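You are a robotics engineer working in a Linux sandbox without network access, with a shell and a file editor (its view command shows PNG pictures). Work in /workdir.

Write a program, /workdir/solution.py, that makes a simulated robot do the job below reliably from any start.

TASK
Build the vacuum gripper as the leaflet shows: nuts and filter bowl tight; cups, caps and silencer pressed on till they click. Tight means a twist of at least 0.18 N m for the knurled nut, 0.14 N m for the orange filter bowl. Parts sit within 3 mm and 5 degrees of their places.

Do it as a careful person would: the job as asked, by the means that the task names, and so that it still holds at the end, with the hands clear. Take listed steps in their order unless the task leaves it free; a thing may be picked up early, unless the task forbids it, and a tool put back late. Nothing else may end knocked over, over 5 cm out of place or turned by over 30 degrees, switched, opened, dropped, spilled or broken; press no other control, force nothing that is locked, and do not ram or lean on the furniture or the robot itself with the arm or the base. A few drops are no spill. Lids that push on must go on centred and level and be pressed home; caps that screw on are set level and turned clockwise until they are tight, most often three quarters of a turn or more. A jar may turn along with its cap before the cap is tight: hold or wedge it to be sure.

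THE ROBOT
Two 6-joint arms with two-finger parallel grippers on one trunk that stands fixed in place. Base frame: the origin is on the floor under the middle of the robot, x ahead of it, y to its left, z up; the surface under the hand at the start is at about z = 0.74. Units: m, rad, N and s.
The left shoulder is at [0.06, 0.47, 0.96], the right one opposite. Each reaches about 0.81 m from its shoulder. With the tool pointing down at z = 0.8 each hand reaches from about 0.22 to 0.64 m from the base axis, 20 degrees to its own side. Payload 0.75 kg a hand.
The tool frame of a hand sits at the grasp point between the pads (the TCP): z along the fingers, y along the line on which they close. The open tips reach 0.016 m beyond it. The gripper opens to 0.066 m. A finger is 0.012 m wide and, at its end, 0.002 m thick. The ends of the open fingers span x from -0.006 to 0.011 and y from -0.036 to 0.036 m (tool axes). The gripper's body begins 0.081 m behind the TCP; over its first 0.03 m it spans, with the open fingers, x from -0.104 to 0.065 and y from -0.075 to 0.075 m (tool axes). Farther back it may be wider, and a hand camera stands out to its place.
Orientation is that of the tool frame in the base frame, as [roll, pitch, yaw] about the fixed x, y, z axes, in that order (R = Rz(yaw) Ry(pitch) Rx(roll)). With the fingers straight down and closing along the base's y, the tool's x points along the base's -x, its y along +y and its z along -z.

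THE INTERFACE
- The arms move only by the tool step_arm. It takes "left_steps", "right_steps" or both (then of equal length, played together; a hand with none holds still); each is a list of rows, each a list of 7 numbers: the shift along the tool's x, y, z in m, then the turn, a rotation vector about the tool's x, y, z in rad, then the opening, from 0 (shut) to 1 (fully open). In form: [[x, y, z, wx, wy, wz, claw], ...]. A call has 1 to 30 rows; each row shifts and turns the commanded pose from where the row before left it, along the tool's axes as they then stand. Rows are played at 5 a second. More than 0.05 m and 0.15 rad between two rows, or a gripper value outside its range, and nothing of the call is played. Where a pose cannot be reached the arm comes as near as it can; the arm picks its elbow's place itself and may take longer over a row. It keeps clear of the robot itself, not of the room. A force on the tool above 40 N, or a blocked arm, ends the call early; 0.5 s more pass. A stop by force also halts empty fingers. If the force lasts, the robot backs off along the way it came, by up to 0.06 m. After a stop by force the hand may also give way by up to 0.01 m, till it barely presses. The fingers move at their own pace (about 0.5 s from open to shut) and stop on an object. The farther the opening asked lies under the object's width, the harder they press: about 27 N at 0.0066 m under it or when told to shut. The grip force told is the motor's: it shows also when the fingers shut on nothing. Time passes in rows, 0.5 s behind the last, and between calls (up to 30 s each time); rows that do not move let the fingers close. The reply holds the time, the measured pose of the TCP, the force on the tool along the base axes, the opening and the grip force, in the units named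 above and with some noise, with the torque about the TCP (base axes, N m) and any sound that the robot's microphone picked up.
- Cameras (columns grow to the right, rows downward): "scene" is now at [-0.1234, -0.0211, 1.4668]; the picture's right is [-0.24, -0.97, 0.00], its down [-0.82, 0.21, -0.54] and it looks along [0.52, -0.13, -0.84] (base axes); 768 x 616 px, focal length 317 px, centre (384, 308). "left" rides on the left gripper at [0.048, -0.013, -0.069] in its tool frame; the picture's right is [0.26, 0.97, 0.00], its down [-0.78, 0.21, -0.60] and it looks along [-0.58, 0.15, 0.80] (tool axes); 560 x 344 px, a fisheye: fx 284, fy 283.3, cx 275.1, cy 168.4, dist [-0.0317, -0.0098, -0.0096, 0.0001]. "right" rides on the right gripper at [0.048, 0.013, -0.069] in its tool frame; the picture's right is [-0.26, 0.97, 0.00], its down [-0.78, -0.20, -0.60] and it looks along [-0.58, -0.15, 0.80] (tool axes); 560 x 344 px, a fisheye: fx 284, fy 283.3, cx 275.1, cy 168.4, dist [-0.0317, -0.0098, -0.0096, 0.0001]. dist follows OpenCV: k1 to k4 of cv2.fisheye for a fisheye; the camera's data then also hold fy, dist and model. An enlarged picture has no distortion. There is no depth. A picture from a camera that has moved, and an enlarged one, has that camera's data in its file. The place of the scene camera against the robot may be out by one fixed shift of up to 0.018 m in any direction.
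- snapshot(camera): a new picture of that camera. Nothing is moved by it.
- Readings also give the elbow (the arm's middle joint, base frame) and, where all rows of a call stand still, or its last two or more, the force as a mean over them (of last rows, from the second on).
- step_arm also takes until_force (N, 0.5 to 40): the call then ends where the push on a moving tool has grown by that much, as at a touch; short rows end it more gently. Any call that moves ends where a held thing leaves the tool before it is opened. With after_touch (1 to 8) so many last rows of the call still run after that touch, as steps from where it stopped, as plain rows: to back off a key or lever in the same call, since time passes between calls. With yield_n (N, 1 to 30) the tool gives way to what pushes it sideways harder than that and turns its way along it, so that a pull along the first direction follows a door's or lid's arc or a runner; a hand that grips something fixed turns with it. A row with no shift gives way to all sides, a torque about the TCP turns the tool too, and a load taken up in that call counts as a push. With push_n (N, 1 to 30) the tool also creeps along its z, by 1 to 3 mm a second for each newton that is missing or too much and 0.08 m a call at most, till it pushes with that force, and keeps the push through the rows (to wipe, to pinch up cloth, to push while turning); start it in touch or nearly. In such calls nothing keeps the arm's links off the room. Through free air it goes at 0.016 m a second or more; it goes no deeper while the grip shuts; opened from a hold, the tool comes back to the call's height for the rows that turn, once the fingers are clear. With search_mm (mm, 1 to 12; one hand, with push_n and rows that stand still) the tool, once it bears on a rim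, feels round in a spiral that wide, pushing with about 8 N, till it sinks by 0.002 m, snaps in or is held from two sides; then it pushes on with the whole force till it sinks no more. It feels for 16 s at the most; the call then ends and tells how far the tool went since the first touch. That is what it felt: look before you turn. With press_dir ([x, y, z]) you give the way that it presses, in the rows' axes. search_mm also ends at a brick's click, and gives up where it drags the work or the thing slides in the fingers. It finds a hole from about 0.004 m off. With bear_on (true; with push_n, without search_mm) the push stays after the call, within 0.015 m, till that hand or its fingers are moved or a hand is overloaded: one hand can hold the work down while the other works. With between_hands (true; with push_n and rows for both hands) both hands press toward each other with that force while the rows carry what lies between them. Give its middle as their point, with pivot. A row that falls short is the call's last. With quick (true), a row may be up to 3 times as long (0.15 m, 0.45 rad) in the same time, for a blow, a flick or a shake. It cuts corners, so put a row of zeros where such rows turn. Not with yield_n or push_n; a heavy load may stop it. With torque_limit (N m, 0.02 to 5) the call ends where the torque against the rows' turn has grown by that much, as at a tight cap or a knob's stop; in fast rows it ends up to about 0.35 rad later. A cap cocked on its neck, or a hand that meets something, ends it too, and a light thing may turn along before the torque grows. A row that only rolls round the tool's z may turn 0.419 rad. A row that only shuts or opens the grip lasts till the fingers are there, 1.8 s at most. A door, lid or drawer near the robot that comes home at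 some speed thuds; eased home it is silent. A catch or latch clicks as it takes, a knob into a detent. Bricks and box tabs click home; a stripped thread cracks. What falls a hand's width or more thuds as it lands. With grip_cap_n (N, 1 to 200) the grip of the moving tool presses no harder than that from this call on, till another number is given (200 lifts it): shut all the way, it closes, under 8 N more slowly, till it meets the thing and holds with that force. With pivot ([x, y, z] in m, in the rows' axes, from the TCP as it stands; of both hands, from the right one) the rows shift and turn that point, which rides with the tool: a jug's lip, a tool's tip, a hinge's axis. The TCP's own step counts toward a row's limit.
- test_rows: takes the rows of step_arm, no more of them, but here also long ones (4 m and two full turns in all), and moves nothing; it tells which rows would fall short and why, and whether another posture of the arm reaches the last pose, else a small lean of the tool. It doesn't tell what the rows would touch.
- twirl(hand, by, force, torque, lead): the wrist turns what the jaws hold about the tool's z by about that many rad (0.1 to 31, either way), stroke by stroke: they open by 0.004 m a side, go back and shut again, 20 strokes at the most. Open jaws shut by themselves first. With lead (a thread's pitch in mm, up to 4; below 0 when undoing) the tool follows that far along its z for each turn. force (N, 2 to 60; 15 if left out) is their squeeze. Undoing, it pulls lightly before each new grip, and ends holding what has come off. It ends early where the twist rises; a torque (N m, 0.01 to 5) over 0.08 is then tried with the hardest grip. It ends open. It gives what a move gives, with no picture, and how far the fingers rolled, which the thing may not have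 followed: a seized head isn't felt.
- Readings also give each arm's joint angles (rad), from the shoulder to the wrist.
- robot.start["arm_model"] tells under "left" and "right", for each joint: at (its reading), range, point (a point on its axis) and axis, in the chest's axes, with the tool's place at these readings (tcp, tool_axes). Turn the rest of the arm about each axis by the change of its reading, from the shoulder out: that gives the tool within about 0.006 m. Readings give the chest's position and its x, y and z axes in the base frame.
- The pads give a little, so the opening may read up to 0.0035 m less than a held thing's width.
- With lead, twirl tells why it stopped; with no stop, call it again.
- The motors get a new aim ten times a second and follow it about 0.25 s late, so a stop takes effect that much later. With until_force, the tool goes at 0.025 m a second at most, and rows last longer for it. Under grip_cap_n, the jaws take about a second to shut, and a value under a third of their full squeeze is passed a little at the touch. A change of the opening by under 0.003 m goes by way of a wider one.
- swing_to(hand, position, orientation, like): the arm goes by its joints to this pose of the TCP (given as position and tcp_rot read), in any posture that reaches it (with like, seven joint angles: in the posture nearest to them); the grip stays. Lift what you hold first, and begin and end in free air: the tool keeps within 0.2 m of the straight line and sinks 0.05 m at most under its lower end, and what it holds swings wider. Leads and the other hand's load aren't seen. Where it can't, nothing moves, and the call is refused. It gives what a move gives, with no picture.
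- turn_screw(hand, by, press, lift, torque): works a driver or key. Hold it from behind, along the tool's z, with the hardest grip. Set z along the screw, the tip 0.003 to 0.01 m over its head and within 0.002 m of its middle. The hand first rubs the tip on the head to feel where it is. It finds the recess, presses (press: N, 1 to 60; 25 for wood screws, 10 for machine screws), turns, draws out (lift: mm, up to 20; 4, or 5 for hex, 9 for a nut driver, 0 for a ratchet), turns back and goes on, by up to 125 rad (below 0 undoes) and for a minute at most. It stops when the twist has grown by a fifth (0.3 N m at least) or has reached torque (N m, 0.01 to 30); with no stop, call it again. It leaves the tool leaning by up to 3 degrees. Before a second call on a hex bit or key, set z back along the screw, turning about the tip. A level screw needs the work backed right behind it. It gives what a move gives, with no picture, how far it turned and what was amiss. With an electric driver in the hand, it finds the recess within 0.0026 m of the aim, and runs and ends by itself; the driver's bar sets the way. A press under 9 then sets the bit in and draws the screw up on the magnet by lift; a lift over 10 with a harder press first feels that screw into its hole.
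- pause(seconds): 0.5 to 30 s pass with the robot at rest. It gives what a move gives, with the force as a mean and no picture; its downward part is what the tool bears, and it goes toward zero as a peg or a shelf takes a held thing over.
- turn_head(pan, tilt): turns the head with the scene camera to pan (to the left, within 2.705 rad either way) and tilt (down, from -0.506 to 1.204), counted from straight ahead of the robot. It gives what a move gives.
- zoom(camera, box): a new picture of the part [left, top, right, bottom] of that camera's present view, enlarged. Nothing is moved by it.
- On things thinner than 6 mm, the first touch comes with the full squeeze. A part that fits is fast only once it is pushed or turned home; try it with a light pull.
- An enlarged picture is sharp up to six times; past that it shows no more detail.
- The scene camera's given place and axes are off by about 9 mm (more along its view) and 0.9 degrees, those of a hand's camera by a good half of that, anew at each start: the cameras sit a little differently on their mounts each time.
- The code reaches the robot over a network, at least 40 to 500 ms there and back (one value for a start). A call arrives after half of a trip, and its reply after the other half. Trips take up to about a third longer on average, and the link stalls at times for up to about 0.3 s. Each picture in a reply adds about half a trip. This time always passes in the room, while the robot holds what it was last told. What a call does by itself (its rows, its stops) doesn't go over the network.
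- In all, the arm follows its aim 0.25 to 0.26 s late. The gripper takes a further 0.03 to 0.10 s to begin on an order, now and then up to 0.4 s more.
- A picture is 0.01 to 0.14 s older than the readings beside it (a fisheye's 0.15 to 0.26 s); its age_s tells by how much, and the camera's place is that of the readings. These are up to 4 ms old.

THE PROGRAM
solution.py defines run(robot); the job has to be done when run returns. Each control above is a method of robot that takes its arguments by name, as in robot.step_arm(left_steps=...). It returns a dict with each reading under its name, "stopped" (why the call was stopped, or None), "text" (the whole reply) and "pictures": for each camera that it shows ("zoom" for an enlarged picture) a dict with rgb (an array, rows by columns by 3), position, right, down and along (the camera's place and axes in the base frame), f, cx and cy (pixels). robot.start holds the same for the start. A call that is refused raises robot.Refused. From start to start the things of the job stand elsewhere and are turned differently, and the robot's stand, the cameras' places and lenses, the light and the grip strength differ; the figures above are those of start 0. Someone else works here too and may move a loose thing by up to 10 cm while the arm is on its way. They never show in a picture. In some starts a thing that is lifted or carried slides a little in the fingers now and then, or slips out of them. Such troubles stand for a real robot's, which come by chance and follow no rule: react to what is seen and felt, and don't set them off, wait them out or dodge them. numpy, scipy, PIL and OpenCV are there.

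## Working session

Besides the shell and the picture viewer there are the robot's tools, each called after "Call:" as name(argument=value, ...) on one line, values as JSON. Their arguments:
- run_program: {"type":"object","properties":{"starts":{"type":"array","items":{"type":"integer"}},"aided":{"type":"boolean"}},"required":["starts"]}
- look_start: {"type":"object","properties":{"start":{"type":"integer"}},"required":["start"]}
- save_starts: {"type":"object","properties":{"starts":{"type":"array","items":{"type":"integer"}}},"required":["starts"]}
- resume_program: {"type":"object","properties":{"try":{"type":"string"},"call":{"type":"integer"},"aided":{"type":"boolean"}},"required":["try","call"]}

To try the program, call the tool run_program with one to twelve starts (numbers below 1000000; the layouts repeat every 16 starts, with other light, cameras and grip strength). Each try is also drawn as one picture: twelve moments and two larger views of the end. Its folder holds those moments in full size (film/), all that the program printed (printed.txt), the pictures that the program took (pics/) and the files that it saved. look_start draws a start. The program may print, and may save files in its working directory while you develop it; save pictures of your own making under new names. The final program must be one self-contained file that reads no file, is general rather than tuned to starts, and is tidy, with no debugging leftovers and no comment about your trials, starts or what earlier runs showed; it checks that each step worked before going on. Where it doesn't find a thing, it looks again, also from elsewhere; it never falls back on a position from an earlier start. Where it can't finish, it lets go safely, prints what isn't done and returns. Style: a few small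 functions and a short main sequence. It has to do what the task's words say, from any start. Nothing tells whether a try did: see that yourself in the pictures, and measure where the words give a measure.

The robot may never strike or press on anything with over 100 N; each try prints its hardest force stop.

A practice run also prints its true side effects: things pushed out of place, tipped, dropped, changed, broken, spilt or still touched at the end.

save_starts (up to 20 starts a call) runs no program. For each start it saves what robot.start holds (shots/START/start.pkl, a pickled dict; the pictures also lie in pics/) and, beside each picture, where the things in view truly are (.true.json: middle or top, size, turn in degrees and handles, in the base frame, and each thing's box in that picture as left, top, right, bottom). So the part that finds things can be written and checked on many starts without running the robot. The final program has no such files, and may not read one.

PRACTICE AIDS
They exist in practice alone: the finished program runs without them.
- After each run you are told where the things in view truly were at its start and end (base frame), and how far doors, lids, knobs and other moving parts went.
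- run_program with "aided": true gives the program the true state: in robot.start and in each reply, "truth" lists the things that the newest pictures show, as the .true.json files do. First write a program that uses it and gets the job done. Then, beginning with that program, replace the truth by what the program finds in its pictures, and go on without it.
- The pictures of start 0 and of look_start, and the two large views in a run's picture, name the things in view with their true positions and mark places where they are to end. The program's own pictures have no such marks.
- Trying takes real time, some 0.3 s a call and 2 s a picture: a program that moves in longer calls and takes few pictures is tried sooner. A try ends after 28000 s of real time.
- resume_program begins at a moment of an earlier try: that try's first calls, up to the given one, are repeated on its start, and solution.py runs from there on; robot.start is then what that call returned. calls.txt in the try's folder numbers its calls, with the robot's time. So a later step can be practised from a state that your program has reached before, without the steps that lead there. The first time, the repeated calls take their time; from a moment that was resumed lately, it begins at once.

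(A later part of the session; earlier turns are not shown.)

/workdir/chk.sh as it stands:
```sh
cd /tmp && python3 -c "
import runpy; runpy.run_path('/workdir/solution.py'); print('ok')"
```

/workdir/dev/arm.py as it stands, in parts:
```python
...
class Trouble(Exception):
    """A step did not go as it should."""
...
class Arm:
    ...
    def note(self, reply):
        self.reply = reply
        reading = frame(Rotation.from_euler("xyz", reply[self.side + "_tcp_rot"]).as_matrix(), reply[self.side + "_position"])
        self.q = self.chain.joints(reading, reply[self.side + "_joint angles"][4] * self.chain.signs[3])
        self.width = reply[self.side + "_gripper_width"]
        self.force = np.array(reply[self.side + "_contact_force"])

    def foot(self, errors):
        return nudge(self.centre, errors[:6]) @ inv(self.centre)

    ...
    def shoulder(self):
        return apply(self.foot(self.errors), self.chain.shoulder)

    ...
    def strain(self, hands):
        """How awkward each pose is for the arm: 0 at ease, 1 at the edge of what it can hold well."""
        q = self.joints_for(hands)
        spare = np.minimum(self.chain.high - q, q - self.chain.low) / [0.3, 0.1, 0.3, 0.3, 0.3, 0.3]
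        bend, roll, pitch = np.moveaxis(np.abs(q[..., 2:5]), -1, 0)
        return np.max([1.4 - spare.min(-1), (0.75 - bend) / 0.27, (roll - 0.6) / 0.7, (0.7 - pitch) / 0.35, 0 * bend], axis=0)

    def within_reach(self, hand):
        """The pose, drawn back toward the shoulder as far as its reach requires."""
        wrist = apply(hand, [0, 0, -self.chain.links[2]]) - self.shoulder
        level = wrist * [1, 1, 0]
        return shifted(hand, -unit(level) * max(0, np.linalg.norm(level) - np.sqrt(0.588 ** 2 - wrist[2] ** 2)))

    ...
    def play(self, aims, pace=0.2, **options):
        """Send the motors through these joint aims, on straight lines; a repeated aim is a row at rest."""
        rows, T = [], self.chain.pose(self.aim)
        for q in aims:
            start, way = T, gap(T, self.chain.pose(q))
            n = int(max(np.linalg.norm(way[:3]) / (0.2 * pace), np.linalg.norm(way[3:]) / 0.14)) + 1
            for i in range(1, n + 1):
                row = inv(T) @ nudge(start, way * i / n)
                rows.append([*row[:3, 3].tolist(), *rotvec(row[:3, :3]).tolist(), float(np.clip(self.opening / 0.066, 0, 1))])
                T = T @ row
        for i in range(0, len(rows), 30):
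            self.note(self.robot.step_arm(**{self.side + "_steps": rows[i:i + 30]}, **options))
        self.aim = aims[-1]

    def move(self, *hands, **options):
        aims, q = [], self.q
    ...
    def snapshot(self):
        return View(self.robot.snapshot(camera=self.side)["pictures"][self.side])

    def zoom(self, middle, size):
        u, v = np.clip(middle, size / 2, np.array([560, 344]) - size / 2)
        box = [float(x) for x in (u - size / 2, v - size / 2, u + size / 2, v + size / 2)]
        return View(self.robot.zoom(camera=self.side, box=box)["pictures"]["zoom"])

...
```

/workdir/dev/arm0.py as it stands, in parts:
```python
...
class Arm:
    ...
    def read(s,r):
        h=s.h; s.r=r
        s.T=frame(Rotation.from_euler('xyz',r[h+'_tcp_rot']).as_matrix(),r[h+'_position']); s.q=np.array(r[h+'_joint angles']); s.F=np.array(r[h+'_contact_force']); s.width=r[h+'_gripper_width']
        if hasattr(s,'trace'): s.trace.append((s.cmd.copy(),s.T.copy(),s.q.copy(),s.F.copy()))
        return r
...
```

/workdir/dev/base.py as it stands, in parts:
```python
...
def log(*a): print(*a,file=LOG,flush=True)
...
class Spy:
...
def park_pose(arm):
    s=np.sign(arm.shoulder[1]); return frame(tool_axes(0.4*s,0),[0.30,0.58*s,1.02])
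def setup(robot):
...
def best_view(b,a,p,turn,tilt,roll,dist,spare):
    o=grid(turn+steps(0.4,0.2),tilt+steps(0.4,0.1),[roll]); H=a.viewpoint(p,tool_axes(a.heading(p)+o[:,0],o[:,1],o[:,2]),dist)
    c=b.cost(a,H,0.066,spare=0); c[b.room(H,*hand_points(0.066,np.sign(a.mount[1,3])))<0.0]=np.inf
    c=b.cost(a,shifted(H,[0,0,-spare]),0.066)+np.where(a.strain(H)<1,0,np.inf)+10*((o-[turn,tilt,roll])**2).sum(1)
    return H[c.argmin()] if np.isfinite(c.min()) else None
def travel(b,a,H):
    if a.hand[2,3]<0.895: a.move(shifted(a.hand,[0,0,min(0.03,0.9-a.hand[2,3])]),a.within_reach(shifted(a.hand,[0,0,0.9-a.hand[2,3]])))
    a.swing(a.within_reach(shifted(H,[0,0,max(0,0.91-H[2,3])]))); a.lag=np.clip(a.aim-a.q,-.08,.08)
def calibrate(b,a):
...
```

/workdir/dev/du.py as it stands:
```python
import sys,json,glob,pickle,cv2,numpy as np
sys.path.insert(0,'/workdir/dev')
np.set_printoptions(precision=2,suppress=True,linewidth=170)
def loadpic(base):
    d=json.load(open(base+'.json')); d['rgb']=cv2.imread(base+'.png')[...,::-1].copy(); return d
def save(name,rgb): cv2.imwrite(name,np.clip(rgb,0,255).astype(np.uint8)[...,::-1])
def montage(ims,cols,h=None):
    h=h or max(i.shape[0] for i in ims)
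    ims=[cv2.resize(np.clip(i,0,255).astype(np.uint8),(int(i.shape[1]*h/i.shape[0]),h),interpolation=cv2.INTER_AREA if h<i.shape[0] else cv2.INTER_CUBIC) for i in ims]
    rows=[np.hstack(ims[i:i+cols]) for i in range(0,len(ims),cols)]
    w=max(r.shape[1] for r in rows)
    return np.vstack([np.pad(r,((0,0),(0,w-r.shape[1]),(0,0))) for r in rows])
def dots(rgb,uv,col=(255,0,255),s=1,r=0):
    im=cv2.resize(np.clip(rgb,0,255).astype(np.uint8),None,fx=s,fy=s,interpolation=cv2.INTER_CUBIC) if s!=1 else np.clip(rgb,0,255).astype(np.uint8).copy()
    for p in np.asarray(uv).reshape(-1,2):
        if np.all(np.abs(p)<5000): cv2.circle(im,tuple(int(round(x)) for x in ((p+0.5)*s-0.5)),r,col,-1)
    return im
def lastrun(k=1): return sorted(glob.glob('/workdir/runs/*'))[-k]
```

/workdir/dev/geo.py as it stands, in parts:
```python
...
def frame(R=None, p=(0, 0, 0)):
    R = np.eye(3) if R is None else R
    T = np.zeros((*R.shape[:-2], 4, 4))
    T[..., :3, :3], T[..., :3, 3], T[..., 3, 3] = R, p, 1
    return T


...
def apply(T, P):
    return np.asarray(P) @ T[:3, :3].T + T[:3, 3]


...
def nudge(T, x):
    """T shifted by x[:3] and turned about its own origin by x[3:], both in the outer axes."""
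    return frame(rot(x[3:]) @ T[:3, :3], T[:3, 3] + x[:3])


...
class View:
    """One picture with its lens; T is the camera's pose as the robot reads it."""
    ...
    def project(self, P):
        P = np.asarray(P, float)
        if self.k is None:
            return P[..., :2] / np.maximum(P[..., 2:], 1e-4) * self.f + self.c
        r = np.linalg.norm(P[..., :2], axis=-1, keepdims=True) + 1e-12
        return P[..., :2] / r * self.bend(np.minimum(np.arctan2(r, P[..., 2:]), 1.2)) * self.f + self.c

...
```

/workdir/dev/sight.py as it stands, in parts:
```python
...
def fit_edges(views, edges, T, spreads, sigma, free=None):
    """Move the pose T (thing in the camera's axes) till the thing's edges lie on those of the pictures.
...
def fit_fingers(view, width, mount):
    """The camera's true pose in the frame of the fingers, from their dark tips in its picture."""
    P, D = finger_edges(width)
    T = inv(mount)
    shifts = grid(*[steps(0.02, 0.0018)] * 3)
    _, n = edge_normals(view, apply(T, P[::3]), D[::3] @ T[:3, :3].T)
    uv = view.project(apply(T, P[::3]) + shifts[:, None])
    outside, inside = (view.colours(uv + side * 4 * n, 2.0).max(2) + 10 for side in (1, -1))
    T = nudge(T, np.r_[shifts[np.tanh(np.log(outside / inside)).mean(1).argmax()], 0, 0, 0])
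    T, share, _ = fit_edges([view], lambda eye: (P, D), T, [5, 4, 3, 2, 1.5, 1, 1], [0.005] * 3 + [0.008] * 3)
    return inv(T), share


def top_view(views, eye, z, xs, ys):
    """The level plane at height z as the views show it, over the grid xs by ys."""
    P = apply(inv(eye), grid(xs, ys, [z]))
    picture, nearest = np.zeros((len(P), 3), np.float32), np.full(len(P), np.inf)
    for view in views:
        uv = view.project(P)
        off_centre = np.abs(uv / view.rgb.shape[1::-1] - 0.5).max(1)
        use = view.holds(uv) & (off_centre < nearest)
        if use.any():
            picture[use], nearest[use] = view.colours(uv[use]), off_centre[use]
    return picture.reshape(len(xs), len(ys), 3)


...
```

View /workdir/start0/pics/000_scene.png

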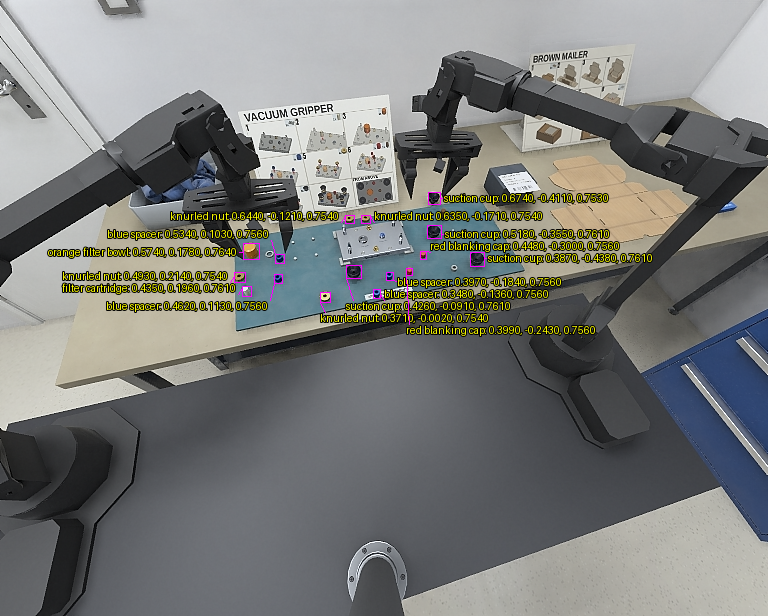

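```bash
cd /workdir/dev && python3 - <<'E'
import re
s=open('arm.py').read()
s=s.replace("""        bend, roll, pitch = np.moveaxis(np.abs(q[..., 2:5]), -1, 0)
        return np.max([1.4 - spare.min(-1), (0.75 - bend) / 0.27, (roll - 0.6) / 0.7, (0.7 - pitch) / 0.35, 0 * bend], axis=0)""",
"""        bend, roll, pitch = np.moveaxis(q[..., 2:5], -1, 0)
        return np.max([1.4 - spare.min(-1), (0.75 - bend) / 0.27, (abs(roll) - 0.6) / 0.7, (0.7 - pitch) / 0.35, 0 * bend], axis=0)""")
s=s.replace("""            self.note(self.robot.step_arm(**{self.side + "_steps": rows[i:i + 30]}, **options))
""","""            self.note(self.robot.step_arm(**{self.side + "_steps": rows[i:i + 30]}, **options))
            if "out of reach" in self.reply["text"]:
                raise Trouble("a pose is out of reach")
""")
open('arm.py','w').write(s)
s=open('sight.py').read()
old=s[s.index("    T = nudge(T, np.r_[shifts[np.tanh"):s.index("def top_view")]
new='''    score, fits = np.tanh(np.log(outside / inside)).mean(1), []
    for _ in range(5):
        shift = shifts[score.argmax()]
        score[np.linalg.norm(shifts - shift, axis=1) < 0.003] = -1
        fits.append(fit_edges([view], lambda eye: (P, D), nudge(T, np.r_[shift, 0, 0, 0]), [7, 5, 4, 3, 2, 1.5, 1, 1],
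                              [0.005] * 3 + [0.008] * 3))
    T, share, _ = max(fits, key=lambda fit: fit[1])
    return inv(T), share


'''
s=s.replace(old,new)
open('sight.py','w').write(s)
E
cat > /tmp/t.py <<'E'
import sys; sys.path.insert(0,'/workdir/dev')
from du import *
from sight import *
for f in sorted(glob.glob('/workdir/runs/009_*/D.pkl')):
    D=pickle.load(open(f,'rb')); print(f, type(D['f']), [type(x) for x in D['f']] if not isinstance(D['f'],dict) else D['f'].keys())
    break
print(open('/workdir/runs/009_start0/solution.py').read())
E
python3 /tmp/t.py
```

```text
/workdir/runs/009_start0/D.pkl <class 'list'> [<class 'tuple'>, <class 'tuple'>]
import sys; sys.path.insert(0,'/workdir/dev')
from arm0 import *
def run(robot):
    D={'truth':robot.start.get('truth'),'start':{k:v for k,v in robot.start.items() if k!='pictures'},'z':[],'f':[]}
    arms=[Arm(robot,h) for h in ('left','right')]
    for a,s in zip(arms,(1,-1)):
        a.swing(frame(tool_axes(0.4*s,0),[0.30,0.58*s,1.02]))
    robot.step_arm(left_steps=[[0]*6+[0.6]],right_steps=[[0]*6+[0.6]])
    r=robot.turn_head(pan=0,tilt=0.9); D['r']={k:v for k,v in r.items() if k!='pictures'}
    p=robot.snapshot(camera='scene'); D['scene']=p['pictures']['scene']; D['t2']=[p.get('truth')]; v=View(D['scene'])
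    uv=v.project(apply(inv(v.T),[(x,y,0.76) for x in (0.24,0.74) for y in (-0.56,0.52)])); lo,hi=uv.min(0),uv.max(0); log(lo,hi)
    for y in np.linspace(lo[1],hi[1]-103,2):
        for x in np.linspace(lo[0],hi[0]-128,4):
            p=robot.zoom(camera='scene',box=[x,y,x+128,y+103]); D['z'].append(p['pictures']['zoom']); D['t2'].append(p.get('truth'))
    for a in arms: D['f'].append((a.h,r[a.h+'_gripper_width'],a.zoom((275,172),330)))
    pickle.dump(D,open('D.pkl','wb'))
```

```bash
cd /workdir/dev && cat > /tmp/t.py <<'E'
import sys,time; sys.path.insert(0,'/workdir/dev')
from du import *
from arm import *
for f in sorted(glob.glob('/workdir/runs/009_*/D.pkl')):
    D=pickle.load(open(f,'rb'))
    for h,w,z in D['f']:
        v=z if isinstance(z,View) else View(z); v.smooth={}
        s=1 if h=='left' else -1
        ax=np.column_stack([[0.26*s,0.97,0],[-0.78,0.205*s,-0.6],[-0.58,0.15*s,0.8]]); 
        r=D['r']; H=frame(Rotation.from_euler('xyz',r[h+'_tcp_rot']).as_matrix(),r[h+'_position'])@frame(None,[0.0027,0,0])
        t=time.time(); m,sh=fit_fingers(v,w,inv(H)@v.T); print(f[-18:],h,round(float(sh),2),m[:3,3]*1000,round(time.time()-t,2))
E
python3 /tmp/t.py; cd /workdir; sh chk.sh
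```

```text
s/009_start0/D.pkl left 1.0 [ 48.82 -12.92 -70.42] 0.17
s/009_start0/D.pkl right 0.99 [ 53.79  17.62 -76.22] 0.13
s/009_start1/D.pkl left 1.0 [ 46.89 -11.52 -71.27] 0.14
s/009_start1/D.pkl right 0.96 [ 37.2    6.74 -56.9 ] 0.13
/009_start10/D.pkl left 1.0 [ 44.99 -13.47 -65.96] 0.13
/009_start10/D.pkl right 0.97 [ 43.65  10.87 -70.06] 0.13
/009_start12/D.pkl left 1.0 [ 48.71 -11.55 -70.75] 0.13
/009_start12/D.pkl right 0.99 [ 42.04  11.52 -66.76] 0.13
s/009_start2/D.pkl left 1.0 [ 51.55 -15.42 -77.29] 0.13
s/009_start2/D.pkl right 0.99 [ 45.43  18.87 -67.4 ] 0.13
s/009_start6/D.pkl left 1.0 [ 39.69  -5.99 -66.  ] 0.13
s/009_start6/D.pkl right 0.97 [ 45.33   8.63 -68.09] 0.13
ok
```

```bash
cd /workdir && cat > /tmp/t.py <<'E'
import sys,time; sys.path.insert(0,'/workdir/dev')
from du import *
from collections import Counter
for i in range(16):
    f=glob.glob(f'/workdir/shots/{i}/pics/*scene.true.json')[0]; t=json.load(open(f)); t=t['things'] if isinstance(t,dict) else t
    print(i,[(x['name'][-8:],np.round(x['centre'],3).tolist(),x['tilt']) for x in t if x['tilt']>1 or 'silen' in x['name']])
print(t[0])
E
python3 /tmp/t.py
```

```text
0 []
1 [('e spacer', [0.67, 0.168, 0.749], 90)]
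2 [('rled nut', [0.605, 0.124, 0.751], 43)]
3 []
4 []
5 []
6 [('tion cup', [0.616, -0.338, 0.754], 54)]
7 [('rled nut', [0.557, 0.132, 0.75], 37)]
8 []
9 [('e spacer', [0.617, 0.108, 0.749], 90)]
10 [('king cap', [0.614, -0.172, 0.748], 90), ('ter bowl', [0.474, 0.358, 0.757], 90)]
11 []
12 [('rled nut', [0.61, 0.203, 0.748], 16), ('silencer', [0.356, -0.307, 0.766], 0)]
13 []
14 []
15 [('rled nut', [0.419, 0.436, 0.751], 44)]
{'name': 'blue spacer', 'centre': [0.583, 0.184, 0.756], 'size': [0.019, 0.019, 0.016], 'yaw': 0.0, 'tilt': 0, 'foot_top_z': [0.748, 0.764], 'box': [381, 258, 388, 266]}
```

```bash
cd /workdir && cat > solution.py <<'E'
import sys; sys.path.insert(0,'/workdir/dev')
from base import *
def run(robot):
    robot=Spy(robot); b=setup(robot); D={'close':[],'plate':b.plate}
    truth=robot.start['truth']; truth=truth['things'] if isinstance(truth,dict) else truth
    x,y=np.meshgrid([0.3,0.45,0.6],[-.45,-.3,-.15,0,.15,.3,.45])
    b.extra=[[t['centre'][0]+.015,t['centre'][1],.035,t['foot_top_z'][1]] for t in truth]
    done=set()
    try:
      for a in b.arms[::-1]:
        calibrate(b,a)
        F=a.foot(a.errors)
        for t in sorted(truth,key=lambda t:np.linalg.norm(np.array(t['centre'])-a.shoulder)):
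            p=apply(F,t['centre']); key=(t['name'],t['tilt']>1)
            if key in done or np.linalg.norm((p-a.shoulder)[:2])>0.66 or (t['centre'][1]+.05)*a.shoulder[1]<0: continue
            done.add(key)
            for turn,tilt,dist in ((0,-0.3,0.14),(0,0.25,0.14),(0,0.7,0.14))+(((1,0.5,.14),(-1,0.5,.14)) if key[1] else ()):
                H=best_view(b,a,p,turn,tilt,0,dist,0.015)
                if H is None: log('no view',key); continue
                travel(b,a,H)
                a.move(a.within_reach(nudge(H,[0,0,0.03,0,0,0])),H,H); v=a.snapshot(); z=a.zoom(v.project(apply(inv(a.eye),p)),130)
                D['close'].append((t,a.eye,v,z,a.mount,p))
        travel(b,a,park_pose(a))
    finally:
      for c in D['close']: c[2].smooth={}; c[3].smooth={}
      pickle.dump(D,open('D.pkl','wb'))
E
sh chk.sh
```

```text
ok
```

Call:
run_program(starts=[12,10,9,6], aided=true)

```text
start 12: the program ran to its end; ended at 156 s after 154 calls; force stops 0; side effects: none; picture: runs/015_start12/film.png
truly, at the start (base frame, m): blue spacer middle [0.592, -0.152, 0.756], turned 124.0 degrees; blue spacer middle [0.313, 0.161, 0.756], turned 95.0 degrees; blue spacer middle [0.356, -0.112, 0.756], turned 79.0 degrees; blue spacer middle [0.326, 0.28, 0.756], turned 164.0 degrees; filter cartridge middle [0.475, 0.278, 0.761], turned -18.0 degrees; knurled nut middle [0.308, 0.213, 0.754], turned 45.0 degrees; suction cup middle [0.398, -0.397, 0.761], turned -132.0 degrees; knurled nut middle [0.61, 0.203, 0.748], turned -107.0 degrees; suction cup middle [0.523, -0.269, 0.761], turned 109.0 degrees; knurled nut middle [0.48, 0.143, 0.754], turned -59.0 degrees; suction cup middle [0.52, 0.089, 0.761], turned 10.0 degrees; knurled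 nut middle [0.47, 0.319, 0.754], turned 150.0 degrees; suction cup middle [0.411, -0.326, 0.761], turned -132.0 degrees; red blanking cap middle [0.374, -0.161, 0.756], turned 63.0 degrees; orange filter bowl middle [0.349, -0.001, 0.764], turned -68.0 degrees; bronze silencer middle [0.356, -0.307, 0.766], turned -54.0 degrees
truly, at the end (base frame, m): blue spacer middle [0.592, -0.152, 0.756], turned 124.0 degrees; blue spacer middle [0.313, 0.161, 0.756], turned 95.0 degrees; blue spacer middle [0.356, -0.112, 0.756], turned 79.0 degrees; blue spacer middle [0.326, 0.28, 0.756], turned 164.0 degrees; filter cartridge middle [0.475, 0.278, 0.761], turned -18.0 degrees; knurled nut middle [0.308, 0.213, 0.754], turned 45.0 degrees; suction cup middle [0.398, -0.397, 0.761], turned -132.0 degrees; knurled nut middle [0.61, 0.203, 0.748], turned -107.0 degrees; suction cup middle [0.523, -0.269, 0.761], turned 109.0 degrees; knurled nut middle [0.48, 0.143, 0.754], turned -59.0 degrees; suction cup middle [0.52, 0.089, 0.761], turned 10.0 degrees; knurled nut middle [0.47, 0.319, 0.754], turned 150.0 degrees; suction cup middle [0.411, -0.326, 0.761], turned -132.0 degrees; red blanking cap middle [0.609, -0.219, 0.748], turned -60.0 degrees; red blanking cap middle [0.374, -0.161, 0.756], turned 63.0 degrees; orange filter bowl middle [0.349, -0.001, 0.764], turned -68.0 degrees

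start 10: the program ran to its end; ended at 145 s after 144 calls; force stops 0; side effects: none; picture: runs/015_start10/film.png
truly, at the start (base frame, m): blue spacer middle [0.385, -0.026, 0.756], turned 87.0 degrees; blue spacer middle [0.641, 0.224, 0.748], turned -62.0 degrees; blue spacer middle [0.395, 0.027, 0.756], turned 146.0 degrees; blue spacer middle [0.443, 0.209, 0.756], turned -168.0 degrees; filter cartridge middle [0.499, 0.167, 0.761], turned 104.0 degrees; knurled nut middle [0.336, -0.078, 0.754], turned 86.0 degrees; suction cup middle [0.577, -0.246, 0.761], turned -132.0 degrees; knurled nut middle [0.322, 0.232, 0.754], turned 13.0 degrees; suction cup middle [0.616, -0.336, 0.753], turned -10.0 degrees; knurled nut middle [0.584, 0.201, 0.754], turned -91.0 degrees; suction cup middle [0.34, -0.318, 0.761], turned -21.0 degrees; knurled nut middle [0.403, 0.257, 0.754], turned -155.0 degrees; suction cup middle [0.432, -0.277, 0.761], turned 10.0 degrees; red blanking cap middle [0.33, -0.012, 0.756], turned 118.0 degrees; red blanking cap middle [0.614, -0.172, 0.748], turned 90.0 degrees; orange filter bowl middle [0.474, 0.358, 0.757], turned -3.0 degrees
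truly, at the end (base frame, m): blue spacer middle [0.385, -0.026, 0.756], turned 87.0 degrees; blue spacer middle [0.641, 0.224, 0.748], turned -62.0 degrees; blue spacer middle [0.395, 0.027, 0.756], turned 146.0 degrees; blue spacer middle [0.443, 0.209, 0.756], turned -168.0 degrees; filter cartridge middle [0.499, 0.167, 0.761], turned 104.0 degrees; knurled nut middle [0.336, -0.078, 0.754], turned 86.0 degrees; suction cup middle [0.577, -0.246, 0.761], turned -132.0 degrees; knurled nut middle [0.322, 0.232, 0.754], turned 13.0 degrees; suction cup middle [0.616, -0.336, 0.753], turned -10.0 degrees; knurled nut middle [0.584, 0.201, 0.754], turned -91.0 degrees; suction cup middle [0.34, -0.318, 0.761], turned -21.0 degrees; knurled nut middle [0.403, 0.257, 0.754], turned -155.0 degrees; suction cup middle [0.432, -0.277, 0.761], turned 10.0 degrees; red blanking cap middle [0.33, -0.012, 0.756], turned 118.0 degrees; red blanking cap middle [0.614, -0.172, 0.748], turned 90.0 degrees; orange filter bowl middle [0.474, 0.358, 0.757], turned -3.0 degrees

start 9: the program ran to its end; ended at 117 s after 120 calls; force stops 0; side effects: none; picture: runs/015_start9/film.png
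truly, at the start (base frame, m): blue spacer middle [0.301, -0.146, 0.756], turned 127.0 degrees; blue spacer middle [0.486, 0.178, 0.756], turned -144.0 degrees; blue spacer middle [0.617, 0.108, 0.749], turned 87.0 degrees; blue spacer middle [0.404, 0.04, 0.756], turned 51.0 degrees; filter cartridge middle [0.341, -0.155, 0.761], turned -131.0 degrees; knurled nut middle [0.42, 0.198, 0.754], turned -120.0 degrees; suction cup middle [0.584, -0.385, 0.761], turned 159.0 degrees; knurled nut middle [0.536, -0.02, 0.754], turned -121.0 degrees; suction cup middle [0.365, -0.265, 0.761], turned -19.0 degrees; knurled nut middle [0.317, -0.074, 0.754], turned 122.0 degrees; suction cup middle [0.387, -0.093, 0.761], turned -165.0 degrees; knurled nut middle [0.54, 0.202, 0.754], turned -91.0 degrees; suction cup middle [0.339, -0.455, 0.761], turned -53.0 degrees; red blanking cap middle [0.477, -0.046, 0.756], turned -145.0 degrees; red blanking cap middle [0.478, -0.298, 0.756], turned -86.0 degrees; orange filter bowl middle [0.352, 0.154, 0.764], turned 158.0 degrees
truly, at the end (base frame, m): blue spacer middle [0.301, -0.146, 0.756], turned 127.0 degrees; blue spacer middle [0.486, 0.178, 0.756], turned -144.0 degrees; blue spacer middle [0.617, 0.108, 0.749], turned 87.0 degrees; blue spacer middle [0.404, 0.04, 0.756], turned 51.0 degrees; filter cartridge middle [0.341, -0.155, 0.761], turned -131.0 degrees; knurled nut middle [0.42, 0.198, 0.754], turned -120.0 degrees; suction cup middle [0.584, -0.385, 0.761], turned 159.0 degrees; knurled nut middle [0.536, -0.02, 0.754], turned -121.0 degrees; suction cup middle [0.365, -0.265, 0.761], turned -19.0 degrees; knurled nut middle [0.317, -0.074, 0.754], turned 122.0 degrees; suction cup middle [0.387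, -0.093, 0.761], turned -165.0 degrees; knurled nut middle [0.54, 0.202, 0.754], turned -91.0 degrees; suction cup middle [0.339, -0.455, 0.761], turned -53.0 degrees; red blanking cap middle [0.477, -0.046, 0.756], turned -145.0 degrees; red blanking cap middle [0.478, -0.298, 0.756], turned -86.0 degrees; orange filter bowl middle [0.352, 0.154, 0.764], turned 158.0 degrees

start 6: the program ran to its end; ended at 177 s after 149 calls; force stops 0; side effects: none; picture: runs/015_start6/film.png
truly, at the start (base frame, m): blue spacer middle [0.558, 0.31, 0.756], turned 39.0 degrees; blue spacer middle [0.398, 0.192, 0.756], turned -45.0 degrees; blue spacer middle [0.583, 0.237, 0.756], turned 1.0 degrees; blue spacer middle [0.474, 0.305, 0.756], turned 143.0 degrees; filter cartridge middle [0.568, 0.275, 0.761], turned -72.0 degrees; knurled nut middle [0.525, 0.251, 0.754], turned 37.0 degrees; suction cup middle [0.528, -0.254, 0.761], turned 178.0 degrees; knurled nut middle [0.333, -0.06, 0.754], turned 22.0 degrees; suction cup middle [0.616, -0.338, 0.754], turned 115.0 degrees; knurled nut middle [0.355, 0.036, 0.754], turned -179.0 degrees; suction cup middle [0.427, -0.368, 0.761], turned 24.0 degrees; knurled nut middle [0.342, 0.178, 0.754], turned 73.0 degrees; suction cup middle [0.375, -0.213, 0.761], turned 101.0 degrees; red blanking cap middle [0.543, -0.356, 0.756], turned -144.0 degrees; red blanking cap middle [0.291, -0.063, 0.756], turned -85.0 degrees; orange filter bowl middle [0.324, 0.091, 0.764], turned 8.0 degrees
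truly, at the end (base frame, m): blue spacer middle [0.558, 0.31, 0.756], turned 39.0 degrees; blue spacer middle [0.398, 0.192, 0.756], turned -45.0 degrees; blue spacer middle [0.583, 0.237, 0.756], turned 1.0 degrees; blue spacer middle [0.474, 0.305, 0.756], turned 143.0 degrees; filter cartridge middle [0.568, 0.275, 0.761], turned -72.0 degrees; knurled nut middle [0.525, 0.251, 0.754], turned 37.0 degrees; suction cup middle [0.528, -0.254, 0.761], turned 178.0 degrees; knurled nut middle [0.333, -0.06, 0.754], turned 22.0 degrees; suction cup middle [0.616, -0.338, 0.754], turned 115.0 degrees; knurled nut middle [0.355, 0.036, 0.754], turned -179.0 degrees; suction cup middle [0.427, -0.368, 0.761], turned 24.0 degrees; knurled nut middle [0.342, 0.178, 0.754], turned 73.0 degrees; suction cup middle [0.375, -0.213, 0.761], turned 101.0 degrees; red blanking cap middle [0.543, -0.356, 0.756], turned -144.0 degrees; red blanking cap middle [0.291, -0.063, 0.756], turned -85.0 degrees; orange filter bowl middle [0.324, 0.091, 0.764], turned 8.0 degrees
```

```bash
cd /workdir && cat > /tmp/t.py <<'E'
import sys,time; sys.path.insert(0,'/workdir/dev')
from du import *
from arm import *
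C=[]
for s in (12,10,9,6):
    D=pickle.load(open(f'/workdir/runs/015_start{s}/D.pkl','rb'))
    for c in D['close']: C.append((s,)+c)
    print(s,[(c[0]['name'][-6:],c[0]['tilt']) for c in D['close']])
c=[c for c in C if c[0]==12]
save('/tmp/a.png',montage([x[4].rgb for x in c],6,300))
E
python3 /tmp/t.py; grep -h "no view\|#" runs/015*/log.txt | head -30
```

```text
12 [('lencer', 0), ('lencer', 0), ('on cup', 0), ('on cup', 0), ('ng cap', 0), ('ng cap', 0), ('ng cap', 0), ('spacer', 0), ('spacer', 0), ('spacer', 0), ('ed nut', 0), ('ed nut', 0), ('tridge', 0), ('tridge', 0), ('tridge', 0), ('r bowl', 0), ('r bowl', 0), ('r bowl', 0), ('ed nut', 16), ('ed nut', 16), ('ed nut', 16), ('ed nut', 16), ('ed nut', 16)]
10 [('on cup', 0), ('on cup', 0), ('ed nut', 0), ('ed nut', 0), ('ed nut', 0), ('ng cap', 90), ('ng cap', 90), ('r bowl', 90), ('r bowl', 90), ('r bowl', 90), ('r bowl', 90), ('r bowl', 90), ('spacer', 0), ('spacer', 0), ('spacer', 0), ('tridge', 0), ('tridge', 0), ('tridge', 0), ('ng cap', 0), ('ng cap', 0), ('ng cap', 0)]
9 [('on cup', 0), ('on cup', 0), ('spacer', 0), ('spacer', 0), ('spacer', 0), ('tridge', 0), ('tridge', 0), ('tridge', 0), ('ng cap', 0), ('ng cap', 0), ('ng cap', 0), ('ed nut', 0), ('ed nut', 0), ('ed nut', 0), ('r bowl', 0), ('r bowl', 0), ('r bowl', 0)]
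6 [('on cup', 0), ('on cup', 0), ('on cup', 0), ('ng cap', 0), ('ng cap', 0), ('ng cap', 0), ('ed nut', 0), ('ed nut', 0), ('ed nut', 0), ('on cup', 54), ('on cup', 54), ('on cup', 54), ('on cup', 54), ('spacer', 0), ('spacer', 0), ('spacer', 0), ('r bowl', 0), ('r bowl', 0), ('r bowl', 0), ('tridge', 0), ('tridge', 0), ('tridge', 0)]
no view ('suction cup', False)
no view ('red blanking cap', True)
no view ('red blanking cap', True)
no view ('red blanking cap', True)
no view ('bronze silencer', False)
no view ('suction cup', False)
no view ('knurled nut', False)
no view ('suction cup', True)
no view ('suction cup', False)
no view 3
no view 4
```

View /tmp/a.png

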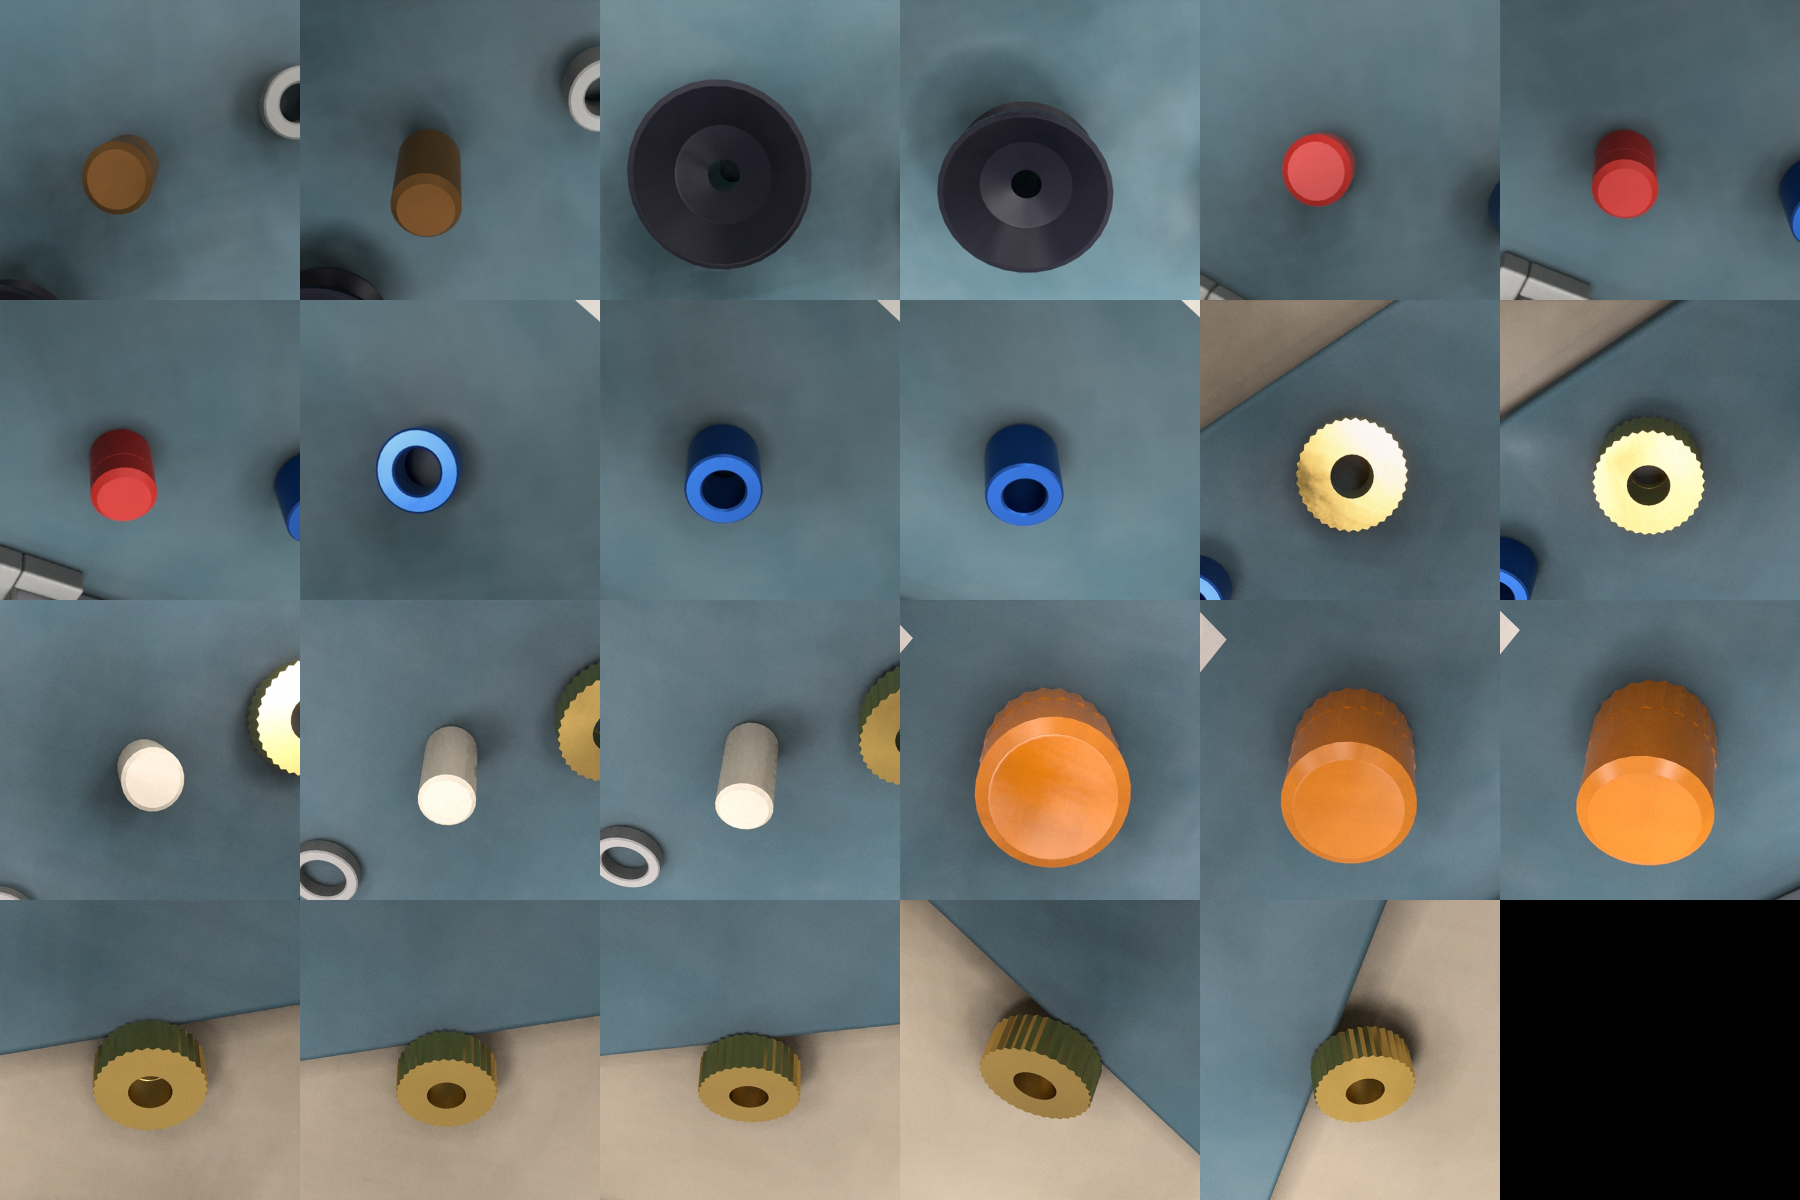

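```bash
cd /workdir && cat > /tmp/t.py <<'E'
import sys,time; sys.path.insert(0,'/workdir/dev')
from du import *
from arm import *
C=[]
for s in (12,10,9,6):
    D=pickle.load(open(f'/workdir/runs/015_start{s}/D.pkl','rb'))
    for c in D['close']: C.append((s,)+c)
c=[c for c in C if c[1]['tilt']>30]+[c for c in C if c[0]==6 and 'cup' in c[1]['name'] and c[1]['tilt']<1][2:]
def br(x): return 255*(x/255)**0.6
save('/tmp/a.png',montage([br(x[4].rgb[60:500,60:500]) for x in c],4,400))
E
python3 /tmp/t.py
```

```text
(no output)
```

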